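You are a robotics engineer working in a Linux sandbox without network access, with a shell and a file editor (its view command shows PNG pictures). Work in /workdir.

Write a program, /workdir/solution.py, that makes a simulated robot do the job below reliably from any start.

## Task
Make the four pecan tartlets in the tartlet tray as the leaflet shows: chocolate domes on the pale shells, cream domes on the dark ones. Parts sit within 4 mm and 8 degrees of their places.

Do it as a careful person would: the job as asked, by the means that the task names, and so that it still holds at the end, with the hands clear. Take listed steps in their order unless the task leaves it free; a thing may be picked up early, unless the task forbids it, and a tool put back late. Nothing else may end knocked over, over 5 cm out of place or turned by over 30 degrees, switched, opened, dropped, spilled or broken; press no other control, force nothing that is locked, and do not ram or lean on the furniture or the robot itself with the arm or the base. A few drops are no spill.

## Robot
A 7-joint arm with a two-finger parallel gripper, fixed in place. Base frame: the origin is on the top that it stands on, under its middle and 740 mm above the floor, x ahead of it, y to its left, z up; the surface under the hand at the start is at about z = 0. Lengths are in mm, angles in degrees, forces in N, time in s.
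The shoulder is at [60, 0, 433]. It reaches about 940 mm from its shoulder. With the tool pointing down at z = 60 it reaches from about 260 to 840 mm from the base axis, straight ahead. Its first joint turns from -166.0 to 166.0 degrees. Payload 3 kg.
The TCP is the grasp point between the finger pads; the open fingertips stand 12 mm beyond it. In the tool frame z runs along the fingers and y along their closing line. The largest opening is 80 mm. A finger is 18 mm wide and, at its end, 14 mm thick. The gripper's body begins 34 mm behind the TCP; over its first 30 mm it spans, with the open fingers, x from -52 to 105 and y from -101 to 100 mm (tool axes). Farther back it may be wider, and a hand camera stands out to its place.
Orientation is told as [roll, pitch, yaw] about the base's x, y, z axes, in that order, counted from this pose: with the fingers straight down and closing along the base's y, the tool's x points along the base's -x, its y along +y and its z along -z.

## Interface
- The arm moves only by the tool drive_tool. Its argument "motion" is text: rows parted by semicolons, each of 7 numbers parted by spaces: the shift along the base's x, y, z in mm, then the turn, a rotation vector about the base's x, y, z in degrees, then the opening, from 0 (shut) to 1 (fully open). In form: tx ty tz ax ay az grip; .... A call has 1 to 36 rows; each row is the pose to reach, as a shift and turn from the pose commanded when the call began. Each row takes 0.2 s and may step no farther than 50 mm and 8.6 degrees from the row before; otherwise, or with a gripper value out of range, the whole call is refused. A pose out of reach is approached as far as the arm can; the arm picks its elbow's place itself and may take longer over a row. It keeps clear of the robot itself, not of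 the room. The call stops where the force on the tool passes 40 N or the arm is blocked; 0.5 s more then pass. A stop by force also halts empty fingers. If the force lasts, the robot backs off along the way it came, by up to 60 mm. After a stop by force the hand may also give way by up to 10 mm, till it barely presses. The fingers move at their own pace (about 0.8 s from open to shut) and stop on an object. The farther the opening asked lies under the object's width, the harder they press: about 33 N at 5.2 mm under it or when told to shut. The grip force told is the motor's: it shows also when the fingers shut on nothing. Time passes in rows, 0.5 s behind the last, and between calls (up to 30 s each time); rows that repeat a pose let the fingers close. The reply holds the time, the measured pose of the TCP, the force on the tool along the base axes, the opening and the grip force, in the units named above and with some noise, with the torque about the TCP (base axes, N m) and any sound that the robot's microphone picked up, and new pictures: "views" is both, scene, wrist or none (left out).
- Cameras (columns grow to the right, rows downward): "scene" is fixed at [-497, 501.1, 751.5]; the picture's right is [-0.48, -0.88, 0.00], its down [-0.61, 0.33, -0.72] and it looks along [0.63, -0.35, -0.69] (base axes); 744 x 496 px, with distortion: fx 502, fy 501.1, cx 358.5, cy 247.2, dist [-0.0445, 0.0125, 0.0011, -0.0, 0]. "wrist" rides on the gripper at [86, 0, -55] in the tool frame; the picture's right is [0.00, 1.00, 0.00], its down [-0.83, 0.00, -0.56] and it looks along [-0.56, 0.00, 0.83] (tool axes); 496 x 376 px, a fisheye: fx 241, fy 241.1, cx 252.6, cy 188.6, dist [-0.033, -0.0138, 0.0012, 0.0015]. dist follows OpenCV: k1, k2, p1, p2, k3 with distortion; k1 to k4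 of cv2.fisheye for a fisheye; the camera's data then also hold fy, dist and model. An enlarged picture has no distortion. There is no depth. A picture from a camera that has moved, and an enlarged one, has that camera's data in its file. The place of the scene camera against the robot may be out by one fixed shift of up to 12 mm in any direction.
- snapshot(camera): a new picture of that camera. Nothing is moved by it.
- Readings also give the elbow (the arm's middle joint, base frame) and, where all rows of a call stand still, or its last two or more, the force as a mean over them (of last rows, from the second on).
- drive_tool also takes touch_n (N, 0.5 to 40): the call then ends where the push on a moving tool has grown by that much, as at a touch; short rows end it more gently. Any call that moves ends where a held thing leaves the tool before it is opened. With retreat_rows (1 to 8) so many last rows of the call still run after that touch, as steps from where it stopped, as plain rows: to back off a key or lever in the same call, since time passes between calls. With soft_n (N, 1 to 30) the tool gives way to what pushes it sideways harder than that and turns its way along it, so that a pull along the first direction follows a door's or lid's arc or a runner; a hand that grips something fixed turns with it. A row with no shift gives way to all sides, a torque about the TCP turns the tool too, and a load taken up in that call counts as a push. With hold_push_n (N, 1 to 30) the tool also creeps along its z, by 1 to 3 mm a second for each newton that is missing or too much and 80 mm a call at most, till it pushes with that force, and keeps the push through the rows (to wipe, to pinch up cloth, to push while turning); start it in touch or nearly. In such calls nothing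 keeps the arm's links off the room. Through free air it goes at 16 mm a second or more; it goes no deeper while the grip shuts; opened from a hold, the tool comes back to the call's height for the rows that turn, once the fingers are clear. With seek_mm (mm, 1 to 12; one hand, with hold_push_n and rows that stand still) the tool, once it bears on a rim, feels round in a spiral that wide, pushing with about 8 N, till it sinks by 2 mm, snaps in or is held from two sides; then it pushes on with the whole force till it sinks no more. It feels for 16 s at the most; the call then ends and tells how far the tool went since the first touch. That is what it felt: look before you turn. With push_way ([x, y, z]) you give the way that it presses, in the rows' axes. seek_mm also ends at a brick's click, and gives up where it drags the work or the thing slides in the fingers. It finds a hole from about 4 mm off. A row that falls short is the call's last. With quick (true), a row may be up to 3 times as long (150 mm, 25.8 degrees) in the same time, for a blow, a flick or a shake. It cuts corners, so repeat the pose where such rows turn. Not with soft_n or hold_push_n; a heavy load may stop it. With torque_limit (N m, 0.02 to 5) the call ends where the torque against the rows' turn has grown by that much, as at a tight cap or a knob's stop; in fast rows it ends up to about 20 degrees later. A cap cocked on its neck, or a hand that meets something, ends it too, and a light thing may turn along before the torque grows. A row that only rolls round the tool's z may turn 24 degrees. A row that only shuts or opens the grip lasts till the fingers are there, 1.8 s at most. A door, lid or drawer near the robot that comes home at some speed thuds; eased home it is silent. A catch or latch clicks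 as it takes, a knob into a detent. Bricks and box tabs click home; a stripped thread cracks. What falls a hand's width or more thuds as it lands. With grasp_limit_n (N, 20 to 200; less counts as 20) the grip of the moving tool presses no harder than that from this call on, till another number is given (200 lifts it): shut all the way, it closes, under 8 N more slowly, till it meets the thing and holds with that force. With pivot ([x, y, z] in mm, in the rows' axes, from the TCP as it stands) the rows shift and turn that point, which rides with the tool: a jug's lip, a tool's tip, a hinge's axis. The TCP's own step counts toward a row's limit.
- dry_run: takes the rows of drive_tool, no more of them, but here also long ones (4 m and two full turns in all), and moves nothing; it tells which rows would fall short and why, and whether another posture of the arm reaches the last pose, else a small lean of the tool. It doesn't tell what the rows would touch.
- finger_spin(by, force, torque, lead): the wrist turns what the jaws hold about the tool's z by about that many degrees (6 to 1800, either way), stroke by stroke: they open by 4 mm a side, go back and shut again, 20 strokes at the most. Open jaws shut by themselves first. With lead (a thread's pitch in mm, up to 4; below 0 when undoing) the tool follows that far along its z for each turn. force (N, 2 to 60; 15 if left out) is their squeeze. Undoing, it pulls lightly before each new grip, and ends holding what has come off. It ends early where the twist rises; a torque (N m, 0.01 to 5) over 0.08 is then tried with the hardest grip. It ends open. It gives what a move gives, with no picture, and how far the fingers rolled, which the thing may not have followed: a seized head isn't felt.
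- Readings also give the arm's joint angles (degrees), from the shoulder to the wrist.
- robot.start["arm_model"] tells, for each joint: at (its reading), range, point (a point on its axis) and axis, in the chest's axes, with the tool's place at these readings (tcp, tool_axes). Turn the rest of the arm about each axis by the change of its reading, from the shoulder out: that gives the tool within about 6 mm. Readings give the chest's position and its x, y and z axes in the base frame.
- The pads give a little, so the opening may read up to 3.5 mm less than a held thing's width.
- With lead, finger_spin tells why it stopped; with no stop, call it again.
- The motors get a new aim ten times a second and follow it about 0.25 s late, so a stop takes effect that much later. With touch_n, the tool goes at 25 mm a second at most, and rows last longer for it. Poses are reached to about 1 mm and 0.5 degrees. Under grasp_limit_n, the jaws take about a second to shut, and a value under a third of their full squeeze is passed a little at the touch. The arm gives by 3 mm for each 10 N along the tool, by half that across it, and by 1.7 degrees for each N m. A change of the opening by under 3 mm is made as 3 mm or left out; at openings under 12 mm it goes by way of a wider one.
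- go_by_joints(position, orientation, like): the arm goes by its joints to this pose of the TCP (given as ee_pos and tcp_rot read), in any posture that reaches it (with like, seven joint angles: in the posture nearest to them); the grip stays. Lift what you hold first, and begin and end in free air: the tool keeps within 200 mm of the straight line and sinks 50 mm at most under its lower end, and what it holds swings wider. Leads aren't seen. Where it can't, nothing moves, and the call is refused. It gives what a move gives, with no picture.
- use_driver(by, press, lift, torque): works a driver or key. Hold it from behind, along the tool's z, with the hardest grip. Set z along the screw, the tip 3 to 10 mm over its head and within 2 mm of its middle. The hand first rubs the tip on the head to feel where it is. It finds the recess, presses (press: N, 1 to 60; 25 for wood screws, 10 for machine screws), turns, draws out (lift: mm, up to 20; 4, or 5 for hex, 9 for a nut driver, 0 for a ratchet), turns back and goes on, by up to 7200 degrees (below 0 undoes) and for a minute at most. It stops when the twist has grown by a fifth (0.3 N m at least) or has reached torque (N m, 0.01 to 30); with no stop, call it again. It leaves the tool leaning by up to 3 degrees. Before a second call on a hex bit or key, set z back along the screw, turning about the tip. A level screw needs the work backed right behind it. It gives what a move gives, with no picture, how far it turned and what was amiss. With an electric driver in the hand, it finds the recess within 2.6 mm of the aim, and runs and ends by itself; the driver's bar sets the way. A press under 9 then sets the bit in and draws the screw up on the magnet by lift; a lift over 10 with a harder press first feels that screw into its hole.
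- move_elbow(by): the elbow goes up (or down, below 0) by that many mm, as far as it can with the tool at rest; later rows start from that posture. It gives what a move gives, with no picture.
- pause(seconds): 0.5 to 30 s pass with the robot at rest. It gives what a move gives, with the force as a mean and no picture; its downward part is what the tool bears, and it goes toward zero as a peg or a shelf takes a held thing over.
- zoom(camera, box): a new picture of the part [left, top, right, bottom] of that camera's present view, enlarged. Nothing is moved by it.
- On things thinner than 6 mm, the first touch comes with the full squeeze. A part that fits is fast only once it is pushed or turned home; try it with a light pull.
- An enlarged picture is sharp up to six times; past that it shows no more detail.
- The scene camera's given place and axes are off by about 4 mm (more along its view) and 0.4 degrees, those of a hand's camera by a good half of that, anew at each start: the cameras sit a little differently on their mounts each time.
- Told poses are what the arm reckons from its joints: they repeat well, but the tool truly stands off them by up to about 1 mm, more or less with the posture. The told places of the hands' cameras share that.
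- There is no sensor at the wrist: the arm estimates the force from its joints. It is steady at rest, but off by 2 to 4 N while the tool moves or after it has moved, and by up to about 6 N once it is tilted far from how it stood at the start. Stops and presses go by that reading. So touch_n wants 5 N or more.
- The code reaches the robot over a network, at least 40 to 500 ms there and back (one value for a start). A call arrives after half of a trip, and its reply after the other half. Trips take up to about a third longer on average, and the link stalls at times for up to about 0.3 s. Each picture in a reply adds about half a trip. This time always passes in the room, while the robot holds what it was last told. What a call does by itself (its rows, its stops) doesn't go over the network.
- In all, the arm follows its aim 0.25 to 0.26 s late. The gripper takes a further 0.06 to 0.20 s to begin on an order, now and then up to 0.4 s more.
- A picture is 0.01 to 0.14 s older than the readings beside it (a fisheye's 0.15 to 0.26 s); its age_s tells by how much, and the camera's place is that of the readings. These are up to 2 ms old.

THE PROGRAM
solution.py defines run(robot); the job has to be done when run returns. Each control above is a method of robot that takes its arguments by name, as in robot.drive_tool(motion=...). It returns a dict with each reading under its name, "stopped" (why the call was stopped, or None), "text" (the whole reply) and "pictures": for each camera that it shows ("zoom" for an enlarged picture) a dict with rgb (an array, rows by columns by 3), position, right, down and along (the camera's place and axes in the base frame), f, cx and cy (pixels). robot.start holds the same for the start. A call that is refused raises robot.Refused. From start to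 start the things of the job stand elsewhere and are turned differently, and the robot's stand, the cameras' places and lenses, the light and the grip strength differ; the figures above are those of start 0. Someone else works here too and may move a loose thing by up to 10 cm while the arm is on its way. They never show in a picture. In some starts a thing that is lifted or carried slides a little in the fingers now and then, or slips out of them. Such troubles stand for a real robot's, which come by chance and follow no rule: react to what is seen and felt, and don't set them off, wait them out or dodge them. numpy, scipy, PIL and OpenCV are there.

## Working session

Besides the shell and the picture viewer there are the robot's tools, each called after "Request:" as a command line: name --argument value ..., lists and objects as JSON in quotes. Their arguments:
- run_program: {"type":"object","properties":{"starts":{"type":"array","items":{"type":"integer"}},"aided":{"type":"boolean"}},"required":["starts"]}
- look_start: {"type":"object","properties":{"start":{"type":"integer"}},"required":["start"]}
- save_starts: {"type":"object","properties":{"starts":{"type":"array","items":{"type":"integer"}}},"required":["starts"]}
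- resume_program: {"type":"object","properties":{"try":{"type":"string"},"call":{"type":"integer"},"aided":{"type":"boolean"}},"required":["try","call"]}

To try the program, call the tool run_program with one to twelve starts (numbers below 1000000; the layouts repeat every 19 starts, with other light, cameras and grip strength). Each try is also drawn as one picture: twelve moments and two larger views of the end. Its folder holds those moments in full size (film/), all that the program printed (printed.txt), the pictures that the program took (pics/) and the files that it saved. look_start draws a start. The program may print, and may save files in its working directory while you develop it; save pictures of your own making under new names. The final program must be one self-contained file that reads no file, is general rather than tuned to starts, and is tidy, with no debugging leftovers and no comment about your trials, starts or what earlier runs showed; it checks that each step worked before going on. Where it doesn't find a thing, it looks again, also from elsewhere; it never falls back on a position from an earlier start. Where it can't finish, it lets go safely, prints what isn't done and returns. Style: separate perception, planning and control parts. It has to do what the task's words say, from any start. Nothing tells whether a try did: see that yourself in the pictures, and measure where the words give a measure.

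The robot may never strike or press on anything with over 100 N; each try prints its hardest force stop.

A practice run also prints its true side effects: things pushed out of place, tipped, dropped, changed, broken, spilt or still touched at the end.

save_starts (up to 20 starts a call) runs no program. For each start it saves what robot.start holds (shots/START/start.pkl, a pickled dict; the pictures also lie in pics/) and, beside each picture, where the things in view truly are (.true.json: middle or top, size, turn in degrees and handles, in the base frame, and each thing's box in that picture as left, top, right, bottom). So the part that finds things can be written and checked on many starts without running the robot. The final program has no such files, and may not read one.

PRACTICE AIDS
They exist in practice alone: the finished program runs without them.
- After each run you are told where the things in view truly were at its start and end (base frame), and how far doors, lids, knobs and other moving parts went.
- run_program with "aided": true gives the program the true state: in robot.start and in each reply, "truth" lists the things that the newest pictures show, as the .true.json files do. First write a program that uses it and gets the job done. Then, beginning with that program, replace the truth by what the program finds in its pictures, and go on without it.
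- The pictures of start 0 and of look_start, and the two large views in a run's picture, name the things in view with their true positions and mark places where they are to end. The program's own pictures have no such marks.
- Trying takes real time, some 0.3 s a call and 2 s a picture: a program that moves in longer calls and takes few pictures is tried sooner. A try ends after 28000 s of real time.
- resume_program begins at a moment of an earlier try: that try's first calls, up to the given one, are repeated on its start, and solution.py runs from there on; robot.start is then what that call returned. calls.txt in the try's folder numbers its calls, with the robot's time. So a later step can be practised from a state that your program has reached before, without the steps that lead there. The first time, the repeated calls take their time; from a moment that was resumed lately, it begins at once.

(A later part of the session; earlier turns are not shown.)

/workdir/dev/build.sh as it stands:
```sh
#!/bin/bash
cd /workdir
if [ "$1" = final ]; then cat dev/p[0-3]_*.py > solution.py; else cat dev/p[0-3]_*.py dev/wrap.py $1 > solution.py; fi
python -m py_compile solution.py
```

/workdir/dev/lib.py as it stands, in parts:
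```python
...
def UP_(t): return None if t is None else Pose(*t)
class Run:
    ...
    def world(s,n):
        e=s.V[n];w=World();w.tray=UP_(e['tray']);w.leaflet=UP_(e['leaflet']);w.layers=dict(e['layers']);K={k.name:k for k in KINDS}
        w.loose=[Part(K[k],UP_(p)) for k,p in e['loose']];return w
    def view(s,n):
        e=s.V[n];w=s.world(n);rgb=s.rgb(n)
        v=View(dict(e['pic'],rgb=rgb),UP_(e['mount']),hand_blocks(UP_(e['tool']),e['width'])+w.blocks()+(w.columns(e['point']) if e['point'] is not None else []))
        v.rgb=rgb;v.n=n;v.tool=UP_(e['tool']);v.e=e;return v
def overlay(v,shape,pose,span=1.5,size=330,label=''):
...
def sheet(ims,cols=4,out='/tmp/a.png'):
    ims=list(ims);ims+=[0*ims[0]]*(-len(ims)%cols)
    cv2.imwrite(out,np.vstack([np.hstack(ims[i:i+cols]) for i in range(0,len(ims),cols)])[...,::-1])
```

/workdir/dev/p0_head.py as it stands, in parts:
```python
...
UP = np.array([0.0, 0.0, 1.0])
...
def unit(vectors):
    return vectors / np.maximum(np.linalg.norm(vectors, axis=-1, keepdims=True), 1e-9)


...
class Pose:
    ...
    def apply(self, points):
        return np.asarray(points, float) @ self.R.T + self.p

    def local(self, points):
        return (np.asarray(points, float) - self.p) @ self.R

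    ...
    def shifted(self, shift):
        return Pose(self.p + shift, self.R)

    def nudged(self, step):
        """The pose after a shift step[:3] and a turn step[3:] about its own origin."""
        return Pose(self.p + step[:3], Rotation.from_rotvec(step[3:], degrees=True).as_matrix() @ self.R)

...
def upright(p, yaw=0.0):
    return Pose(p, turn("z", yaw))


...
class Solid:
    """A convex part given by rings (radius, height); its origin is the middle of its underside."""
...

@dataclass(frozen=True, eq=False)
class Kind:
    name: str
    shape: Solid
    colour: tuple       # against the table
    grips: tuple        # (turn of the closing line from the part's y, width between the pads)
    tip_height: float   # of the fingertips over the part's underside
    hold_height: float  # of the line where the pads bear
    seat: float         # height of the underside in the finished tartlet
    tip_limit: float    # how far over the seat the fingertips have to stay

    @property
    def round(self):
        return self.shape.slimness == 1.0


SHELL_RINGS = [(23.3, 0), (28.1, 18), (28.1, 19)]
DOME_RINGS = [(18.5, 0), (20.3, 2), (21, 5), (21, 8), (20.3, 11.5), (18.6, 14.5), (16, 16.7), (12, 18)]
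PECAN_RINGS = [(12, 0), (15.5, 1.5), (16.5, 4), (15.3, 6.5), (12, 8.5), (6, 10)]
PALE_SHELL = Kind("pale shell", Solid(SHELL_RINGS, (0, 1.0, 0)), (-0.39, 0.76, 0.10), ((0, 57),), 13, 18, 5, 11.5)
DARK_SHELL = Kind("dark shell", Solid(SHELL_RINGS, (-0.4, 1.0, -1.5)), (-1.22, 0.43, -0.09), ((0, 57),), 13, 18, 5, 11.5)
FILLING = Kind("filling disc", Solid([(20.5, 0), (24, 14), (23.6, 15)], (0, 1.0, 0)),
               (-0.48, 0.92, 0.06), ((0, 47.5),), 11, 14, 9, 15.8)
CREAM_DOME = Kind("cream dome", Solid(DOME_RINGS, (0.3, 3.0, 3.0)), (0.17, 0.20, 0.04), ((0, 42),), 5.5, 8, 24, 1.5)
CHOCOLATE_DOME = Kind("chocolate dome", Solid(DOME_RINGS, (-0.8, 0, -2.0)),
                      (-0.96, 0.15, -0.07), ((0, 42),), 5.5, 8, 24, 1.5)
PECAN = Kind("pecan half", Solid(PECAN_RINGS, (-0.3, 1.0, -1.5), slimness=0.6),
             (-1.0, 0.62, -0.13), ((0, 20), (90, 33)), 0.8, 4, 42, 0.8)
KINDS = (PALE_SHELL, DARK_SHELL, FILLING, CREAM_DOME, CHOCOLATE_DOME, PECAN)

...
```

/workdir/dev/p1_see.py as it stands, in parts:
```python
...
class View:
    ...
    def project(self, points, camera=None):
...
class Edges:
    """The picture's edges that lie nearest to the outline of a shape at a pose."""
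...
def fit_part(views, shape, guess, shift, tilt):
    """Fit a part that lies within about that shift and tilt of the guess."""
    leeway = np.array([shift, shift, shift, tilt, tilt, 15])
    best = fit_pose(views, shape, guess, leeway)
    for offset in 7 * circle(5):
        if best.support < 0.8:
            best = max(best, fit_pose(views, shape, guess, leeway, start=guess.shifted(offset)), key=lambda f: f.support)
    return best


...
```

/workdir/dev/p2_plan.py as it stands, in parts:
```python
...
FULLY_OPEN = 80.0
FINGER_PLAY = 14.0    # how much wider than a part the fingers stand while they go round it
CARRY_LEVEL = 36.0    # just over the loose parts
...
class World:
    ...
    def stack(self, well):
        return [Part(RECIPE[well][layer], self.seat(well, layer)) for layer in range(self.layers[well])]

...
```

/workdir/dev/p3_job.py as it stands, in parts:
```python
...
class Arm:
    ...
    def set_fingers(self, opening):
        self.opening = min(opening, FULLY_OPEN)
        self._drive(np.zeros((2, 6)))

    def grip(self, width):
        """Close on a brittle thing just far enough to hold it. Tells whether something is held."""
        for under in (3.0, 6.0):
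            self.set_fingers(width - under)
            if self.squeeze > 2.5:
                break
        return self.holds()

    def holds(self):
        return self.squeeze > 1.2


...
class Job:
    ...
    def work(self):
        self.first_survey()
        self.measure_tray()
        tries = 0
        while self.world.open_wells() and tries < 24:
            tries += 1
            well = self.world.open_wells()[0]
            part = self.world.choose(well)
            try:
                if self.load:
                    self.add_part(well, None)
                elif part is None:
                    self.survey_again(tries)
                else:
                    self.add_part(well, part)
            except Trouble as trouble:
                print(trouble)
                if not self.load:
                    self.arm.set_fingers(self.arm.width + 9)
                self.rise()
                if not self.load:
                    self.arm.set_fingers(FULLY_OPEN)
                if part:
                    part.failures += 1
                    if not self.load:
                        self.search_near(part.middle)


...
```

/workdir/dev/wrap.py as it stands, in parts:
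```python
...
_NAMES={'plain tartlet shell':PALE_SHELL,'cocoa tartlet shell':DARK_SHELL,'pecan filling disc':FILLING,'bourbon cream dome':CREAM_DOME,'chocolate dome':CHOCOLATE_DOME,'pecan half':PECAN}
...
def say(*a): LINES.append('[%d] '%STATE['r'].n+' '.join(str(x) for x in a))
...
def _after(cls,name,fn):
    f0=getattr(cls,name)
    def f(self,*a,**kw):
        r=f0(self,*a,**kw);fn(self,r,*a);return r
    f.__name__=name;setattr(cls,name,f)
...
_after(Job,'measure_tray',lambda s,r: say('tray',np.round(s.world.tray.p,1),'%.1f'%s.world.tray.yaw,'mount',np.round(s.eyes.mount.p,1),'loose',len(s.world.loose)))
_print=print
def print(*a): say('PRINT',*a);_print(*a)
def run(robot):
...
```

View /tmp/a.png

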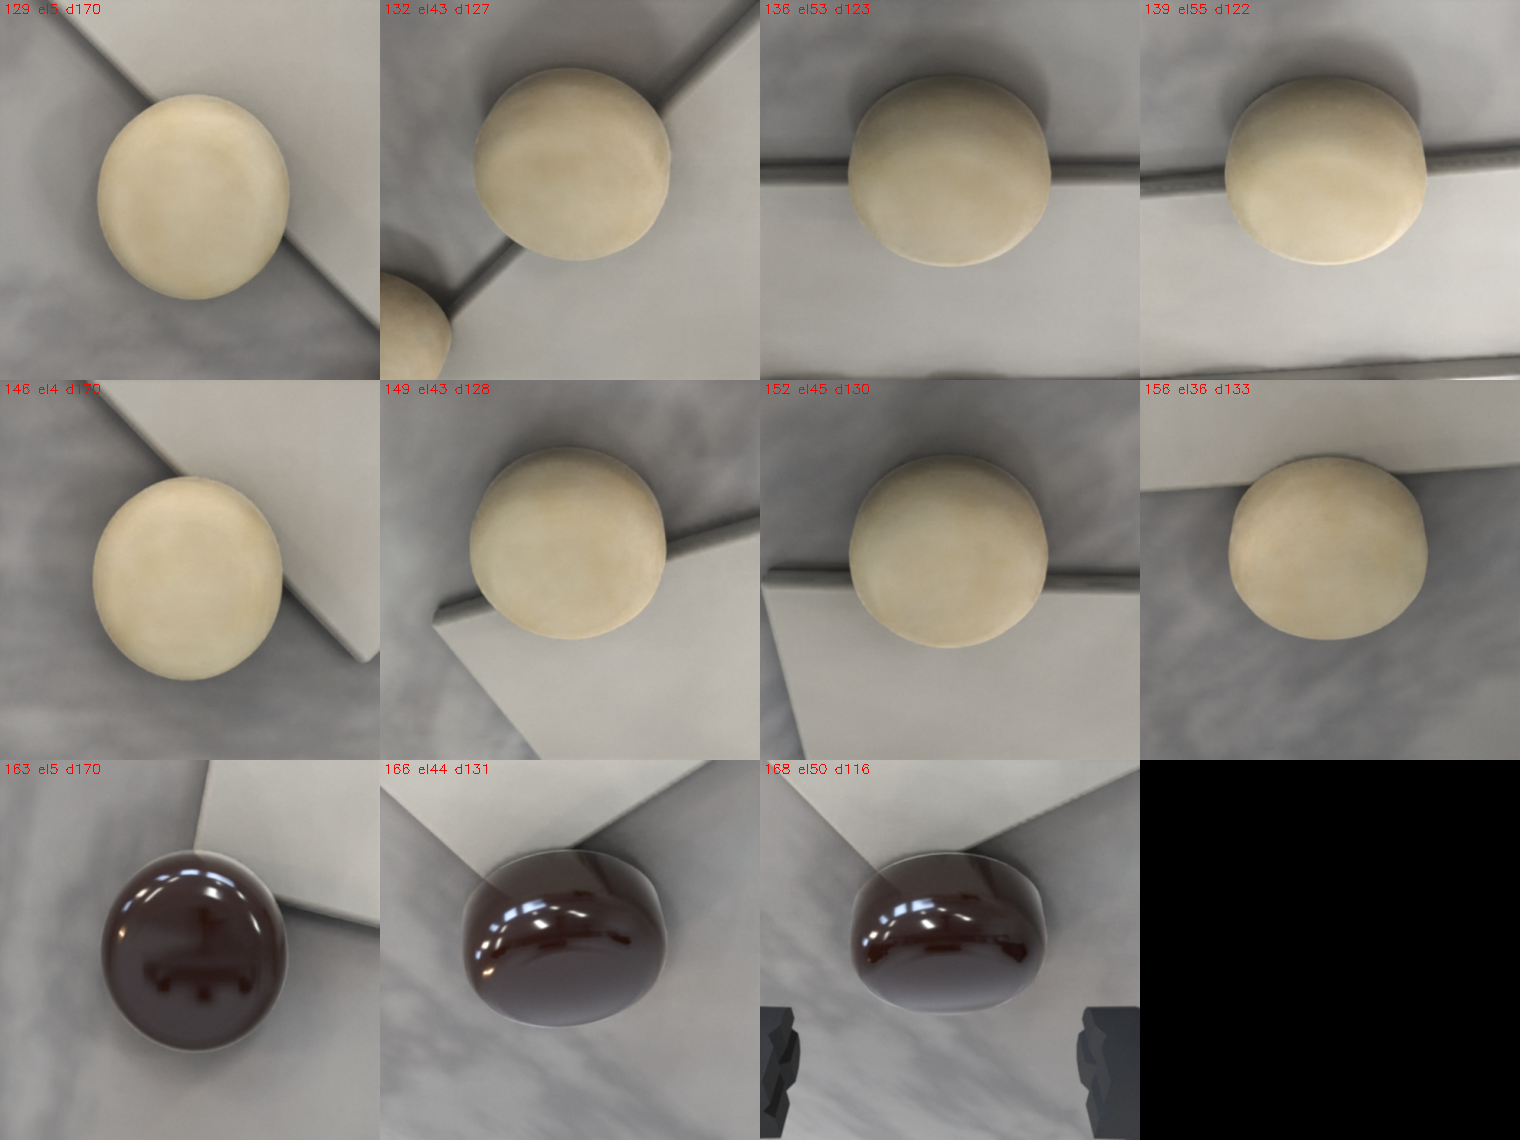

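```bash
cd /workdir; cat > dev/shapefit.py <<'E'
exec(open('/workdir/dev/lib.py').read())
from scipy.optimize import least_squares
def sd(view,pts,found):
    px=view.project(pts);h=px[cv2.convexHull(np.float32(px),returnPoints=False)[:,0]]
    e=np.roll(h,-1,0)-h;n=unit(e[:,::-1]*[1,-1]);n*=np.sign(np.sum(n*(h-h.mean(0)),1))[:,None]
    return ((found[:,None]-h)*n).sum(2).max(1)
def shapefit(items,make,x0,xs,rounds=(3,2,1.5,1.5),zs=0.8):
    # items: (views, pose0, true centre, true tilt)
    x=np.array(x0,float);poses=[it[1] for it in items];nv=sum(len(it[0]) for it in items);sl=np.zeros((nv,3));n=len(x)
    for span in rounds:
        sh=make(x);E=[];k=0
        for i,it in enumerate(items):
            for v in it[0]:
                e=Edges(v,sh,poses[i].shifted(sl[k]),span)
                if e.count: ok=e.strength>0.3;E.append((i,k,v,e.found[ok],e.pixels_per_mm.mean()))
                k+=1
        def parts(q):
            return q[:n],[p.nudged(s) for p,s in zip(poses,q[n:n+6*len(items)].reshape(-1,6))],q[n+6*len(items):].reshape(-1,3)
        def res(q):
            xx,P,S=parts(q);s=make(xx);r=[]
            for i,k,v,f,ppm in E:
                d=sd(v,P[i].shifted(S[k]).apply(s.points),f)/ppm/0.2;r.append(np.sign(d)*np.sqrt(np.log1p(d*d))*0.5)
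            for p,it,st in zip(P,items,q[n:n+6*len(items)].reshape(-1,6)):
                r.append((p.apply(s.height/2*UP)-it[2])/[.8,.8,zs]);r.append(p.R[:2,2]*57/0.3 if it[3]==0 else [(p.tilt-it[3])/0.5,0]);r.append([st[5]/(1 if s.slimness==1 else 10)])
            r.append(S.ravel()/0.45);r.append((xx-x0)/xs)
            return np.concatenate(r)
        q=np.r_[x,np.zeros(6*len(items)),sl.ravel()]
        def jac(q):
            r0=res(q);return np.stack([(res(q+0.02*e)-r0)/0.02 for e in np.eye(len(q))],1)
        for _ in range(3):
            J=jac(q);q=q-np.linalg.lstsq(J,res(q),rcond=None)[0]
        x,poses,sl=parts(q);print(span,np.round(x,2).tolist(),'cost %.0f'%(res(q)**2).sum(),flush=True)
    return x,poses,sl
def items_of(R,kind,who='refit'):
    G={}
    for f in R.fits:
        if kind in f['kind'][0] and f['who']==who and f['truth'] and f['support']>0.5: G[f['views'][0]]=f
    return [([R.view(n) for n in f['views']],UP_(f['pose']),np.array(f['truth']['centre']),f['truth'].get('tilt') or 0) for f in G.values()]
E
cat > /tmp/d2.py <<'E'
exec(open('/workdir/dev/shapefit.py').read())
it=items_of(Run('014'),'cream')
H=[0,1,3,6,9,11,13,15,16.5,17.5,18]
make=lambda x: Solid(list(zip(x,H)),CREAM_DOME.shape.edge)
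x0=np.array([18.5,19,19.6,20.2,20.8,21,20.5,19,16.5,12,6])
it=[(v,p.shifted(-2*UP),c+[0,0,1.0],t) for v,p,c,t in it]
x,P,S=shapefit(it,make,x0,np.array([2,2,2,2,2,2,2,3,3,4,4]),rounds=(4,3,2,1.5,1.5))
print([(p.apply(9*UP)-i[2],p.tilt) for p,i in zip(P,it)],S)
k=0;ims=[]
for i,p in zip(it,P):
    for v in i[0]: ims.append(overlay(v,make(x),p.shifted(S[k]),size=380));k+=1
sheet(ims)
E
time python /tmp/d2.py
```

```text
4 [20.47, 21.08, 19.6, 22.53, 20.8, 21.13, 20.53, 19.0, 17.29, 12.0, 6.0] cost 725
3 [18.5, 20.73, 19.6, 21.05, 20.97, 20.69, 20.15, 18.92, 17.72, 12.0, 6.0] cost 480
2 [18.5, 21.03, 19.6, 21.2, 21.14, 20.77, 20.23, 18.9, 17.7, 12.0, 6.0] cost 386
1.5 [18.5, 20.87, 19.6, 21.07, 21.03, 20.66, 20.15, 18.84, 17.64, 12.0, 6.0] cost 397
1.5 [18.5, 21.07, 19.6, 21.21, 21.17, 20.77, 20.25, 18.91, 17.71, 12.0, 6.0] cost 375
[(array([-0.5,  0. ,  0.5]), 12.105434985178196), (array([-0.1, -0.6,  0.9]), 10.218461812435644)] [[ 0.3  0.9  0.2]
 [-0.  -0.3 -0.3]
 [-0.4 -0.4  0.2]
 [-0.1 -0.2  0.1]
 [ 0.4  0.5  0.4]
 [-0.3  0.2 -0.2]
 [-0.3 -0.  -0. ]
 [ 0.2 -0.9  0. ]]
real	0m2.303s
user	0m3.923s
sys	0m0.096s
```

View /tmp/a.png

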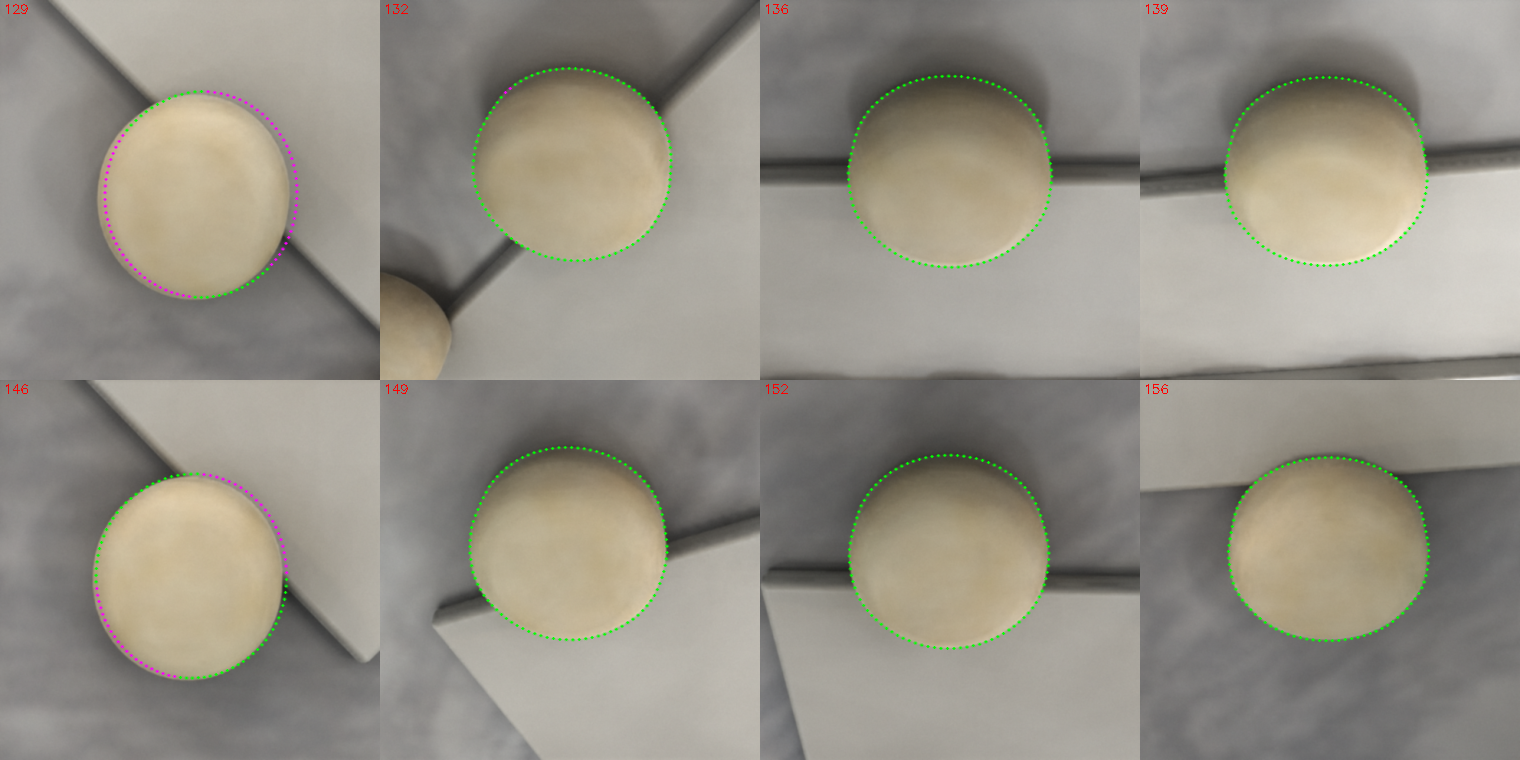

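```bash
cd /workdir; python - <<'E'
import re
p='dev/p0_head.py';s=open(p).read()
a=s.index('@dataclass(frozen=True, eq=False)\nclass Kind');b=s.index('KINDS = (')
s=s[:a]+'''@dataclass(frozen=True, eq=False)
class Kind:
    name: str
    shape: Solid
    colour: tuple       # against the table
    grips: tuple        # (turn of the closing line from the part's y, opening that holds it lightly)
    tip_height: float   # of the fingertips over the part's underside
    hold_height: float  # of the line where the pads bear
    seat: float         # height of the underside in the finished tartlet
    tip_limit: float    # how far over the seat the fingertips have to stay

    @property
    def round(self):
        return self.shape.slimness == 1.0


SHELL_RINGS = [(23.3, 0), (28.1, 18), (28.1, 19)]
FILLING_RINGS = [(20.5, 0), (24, 14), (23.6, 15)]
DOME_RINGS = [(20.6, 0), (21, 1), (21, 9), (20.7, 11), (20.1, 13), (18.9, 15), (17.3, 16.5), (13, 18)]
PECAN_RINGS = [(12, 0), (15.5, 1.5), (16.5, 4), (15.3, 6.5), (12, 8.5), (6, 10)]
PALE_SHELL = Kind("pale shell", Solid(SHELL_RINGS, (0, 1.0, 0)), (-0.39, 0.76, 0.10), ((0, 55.5),), 10.5, 18, 7.5, 9)
DARK_SHELL = Kind("dark shell", Solid(SHELL_RINGS, (-0.4, 1.0, -1.5)), (-1.22, 0.43, -0.09), ((0, 55.5),), 10.5, 18, 7.5, 9)
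FILLING = Kind("filling disc", Solid(FILLING_RINGS, (0, 1.0, 0)), (-0.48, 0.92, 0.06), ((0, 45.2),), 10.5, 14, 12, 15.8)
CREAM_DOME = Kind("cream dome", Solid(DOME_RINGS, (0.3, 3.0, 3.0)), (0.17, 0.20, 0.04), ((0, 39.5),), 3.5, 8, 27.5, 1.5)
CHOCOLATE_DOME = Kind("chocolate dome", Solid(DOME_RINGS, (-0.8, 0, -2.0)),
                      (-0.96, 0.15, -0.07), ((0, 40.3),), 3.5, 8, 27.5, 1.5)
PECAN = Kind("pecan half", Solid(PECAN_RINGS, (-0.3, 1.0, -1.5), slimness=0.6),
             (-1.0, 0.62, -0.13), ((0, 17.5), (90, 30.5)), 0.8, 4, 45.5, 0.8)
'''+s[b:]
open(p,'w').write(s)
p='dev/p1_see.py';s=open(p).read()
s=s.replace("leeway = np.array([shift, shift, shift, tilt, tilt, 15])","leeway = np.array([shift, shift, shift, tilt, tilt, 15 if shape.slimness < 1 else 0.01])")
open(p,'w').write(s)
p='dev/p2_plan.py';s=open(p).read()
s=s.replace("FINGER_PLAY = 14.0    # how much wider than a part the fingers stand while they go round it","FINGER_PLAY = 16.0    # how much wider than in a hold the fingers stand while they go round a part")
open(p,'w').write(s)
p='dev/p3_job.py';s=open(p).read()
s=s.replace('''    def grip(self, width):
        """Close on a brittle thing just far enough to hold it. Tells whether something is held."""
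        for under in (3.0, 6.0):
            self.set_fingers(width - under)
            if self.squeeze > 2.5:
                break
        return self.holds()

    def holds(self):
        return self.squeeze > 1.2
''','''    def grip(self, opening):
        """Close on a brittle thing just far enough to hold it. Tells whether something is held."""
        for under in (0.0, 0.4, 0.8, 1.4):
            self.set_fingers(opening - under)
            if self.squeeze > 1.6:
                return True
            self.set_fingers(opening + 6)
        return False

    def holds(self):
        return self.squeeze > 0.7
''')
s=s.replace("tries < 24","tries < 26")
open(p,'w').write(s)
p='dev/wrap.py';s=open(p).read()
s=s.replace("_print=print\n","""def _seat(s,r,well,part):
    T=[t for t in STATE['r'].truth or [] if _NAMES.get(t['name']) is part.kind]
    tt=[t for t in STATE['r'].truth or [] if 'tray' in t['name']]
    if tt: STATE['tray']=upright([*tt[0]['centre'][:2],0],tt[0]['yaw'])
    t=min(T,key=lambda t:np.linalg.norm(t['centre']-part.middle),default=None)
    if t: say('SEATED',part.kind.name,well,'true off',np.round(STATE.get('tray',s.world.tray).local(t['centre'])-[*well,part.kind.shape.height/2],1),'tilt',t.get('tilt'),'yaw',round((t['yaw']-s.world.tray.yaw+90)%180-90,1))
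_after(Job,'check_seat',_seat)
_print=print
""")
open(p,'w').write(s)
E
dev/build.sh
```

```text
(no output)
```

Request:
run_program --starts '[1]' --aided true

```text
start 1: the program ran to its end; ended at 749 s after 607 calls; force stops 0; side effects: tl shell2 broken; picture: runs/015_start1/film.png
truly, at the start (base frame, mm): tartlet tray middle [328.0, 4.0, 8.0], turned -130.0 degrees; plain tartlet shell middle [641.0, 268.0, 16.0], turned 43.0 degrees; pecan filling disc middle [808.0, 275.0, 8.0], turned -112.0 degrees; chocolate dome middle [77.0, -459.0, 12.0], turned 165.0 degrees; pecan half middle [153.0, -146.0, 19.0], turned -129.0 degrees; cocoa tartlet shell middle [349.0, 249.0, 10.0], turned 0.0 degrees; pecan filling disc middle [416.0, 353.0, 8.0], turned -152.0 degrees; bourbon cream dome middle [279.0, -237.0, 12.0], turned 28.0 degrees; pecan half middle [102.0, -201.0, 19.0], turned -137.0 degrees; cocoa tartlet shell middle [477.0, 115.0, 16.0], turned -104.0 degrees; pecan filling disc middle [579.0, -13.0, 8.0], turned -148.0 degrees; bourbon cream dome middle [216.0, -297.0, 13.0], turned 92.0 degrees; plain tartlet shell middle [536.0, 224.0, 16.0], turned 38.0 degrees; pecan filling disc middle [600.0, 173.0, 14.0], turned 171.0 degrees; chocolate dome middle [95.0, -341.0, 15.0], turned 57.0 degrees; pecan half middle [1.0, -311.0, 19.0], turned -137.0 degrees
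truly, at the end (base frame, mm): tartlet tray middle [328.0, 4.0, 8.0], turned -130.0 degrees; plain tartlet shell middle [342.0, -66.0, 17.0], turned 128.0 degrees; pecan filling disc middle [403.0, 2.0, 23.0], turned 19.0 degrees; chocolate dome middle [343.0, -68.0, 35.0], turned 24.0 degrees; pecan half middle [153.0, -146.0, 19.0], turned -129.0 degrees; cocoa tartlet shell middle [273.0, -8.0, 17.0], turned 23.0 degrees; pecan filling disc middle [343.0, -65.0, 19.0], turned 44.0 degrees; bourbon cream dome middle [275.0, -9.0, 35.0], turned 78.0 degrees; pecan half middle [102.0, -201.0, 19.0], turned -137.0 degrees; cocoa tartlet shell middle [403.0, 3.0, 17.0], turned -130.0 degrees; pecan filling disc middle [274.0, -9.0, 19.0], turned 21.0 degrees; bourbon cream dome middle [403.0, 2.0, 40.0], turned 112.0 degrees; pecan half middle [271.0, -10.0, 49.0], turned 50.0 degrees; plain tartlet shell middle [331.0, 60.0, 17.0], turned 35.0 degrees; pecan filling disc middle [332.0, 61.0, 19.0], turned 167.0 degrees; chocolate dome middle [333.0, 59.0, 35.0], turned -127.0 degrees
the fingers missed a dark shell
a cream dome met something over its seat
a cream dome met something over its seat
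a cream dome met something over its seat
a cream dome met something over its seat
a cream dome met something over its seat
a pecan half is not where it was seen
found no way for the arm
a pecan half is not where it was seen
found no way for the arm
a pecan half is not where it was seen
found no way for the arm
calls 607 clock 748.2 real 399 cpu 47
```

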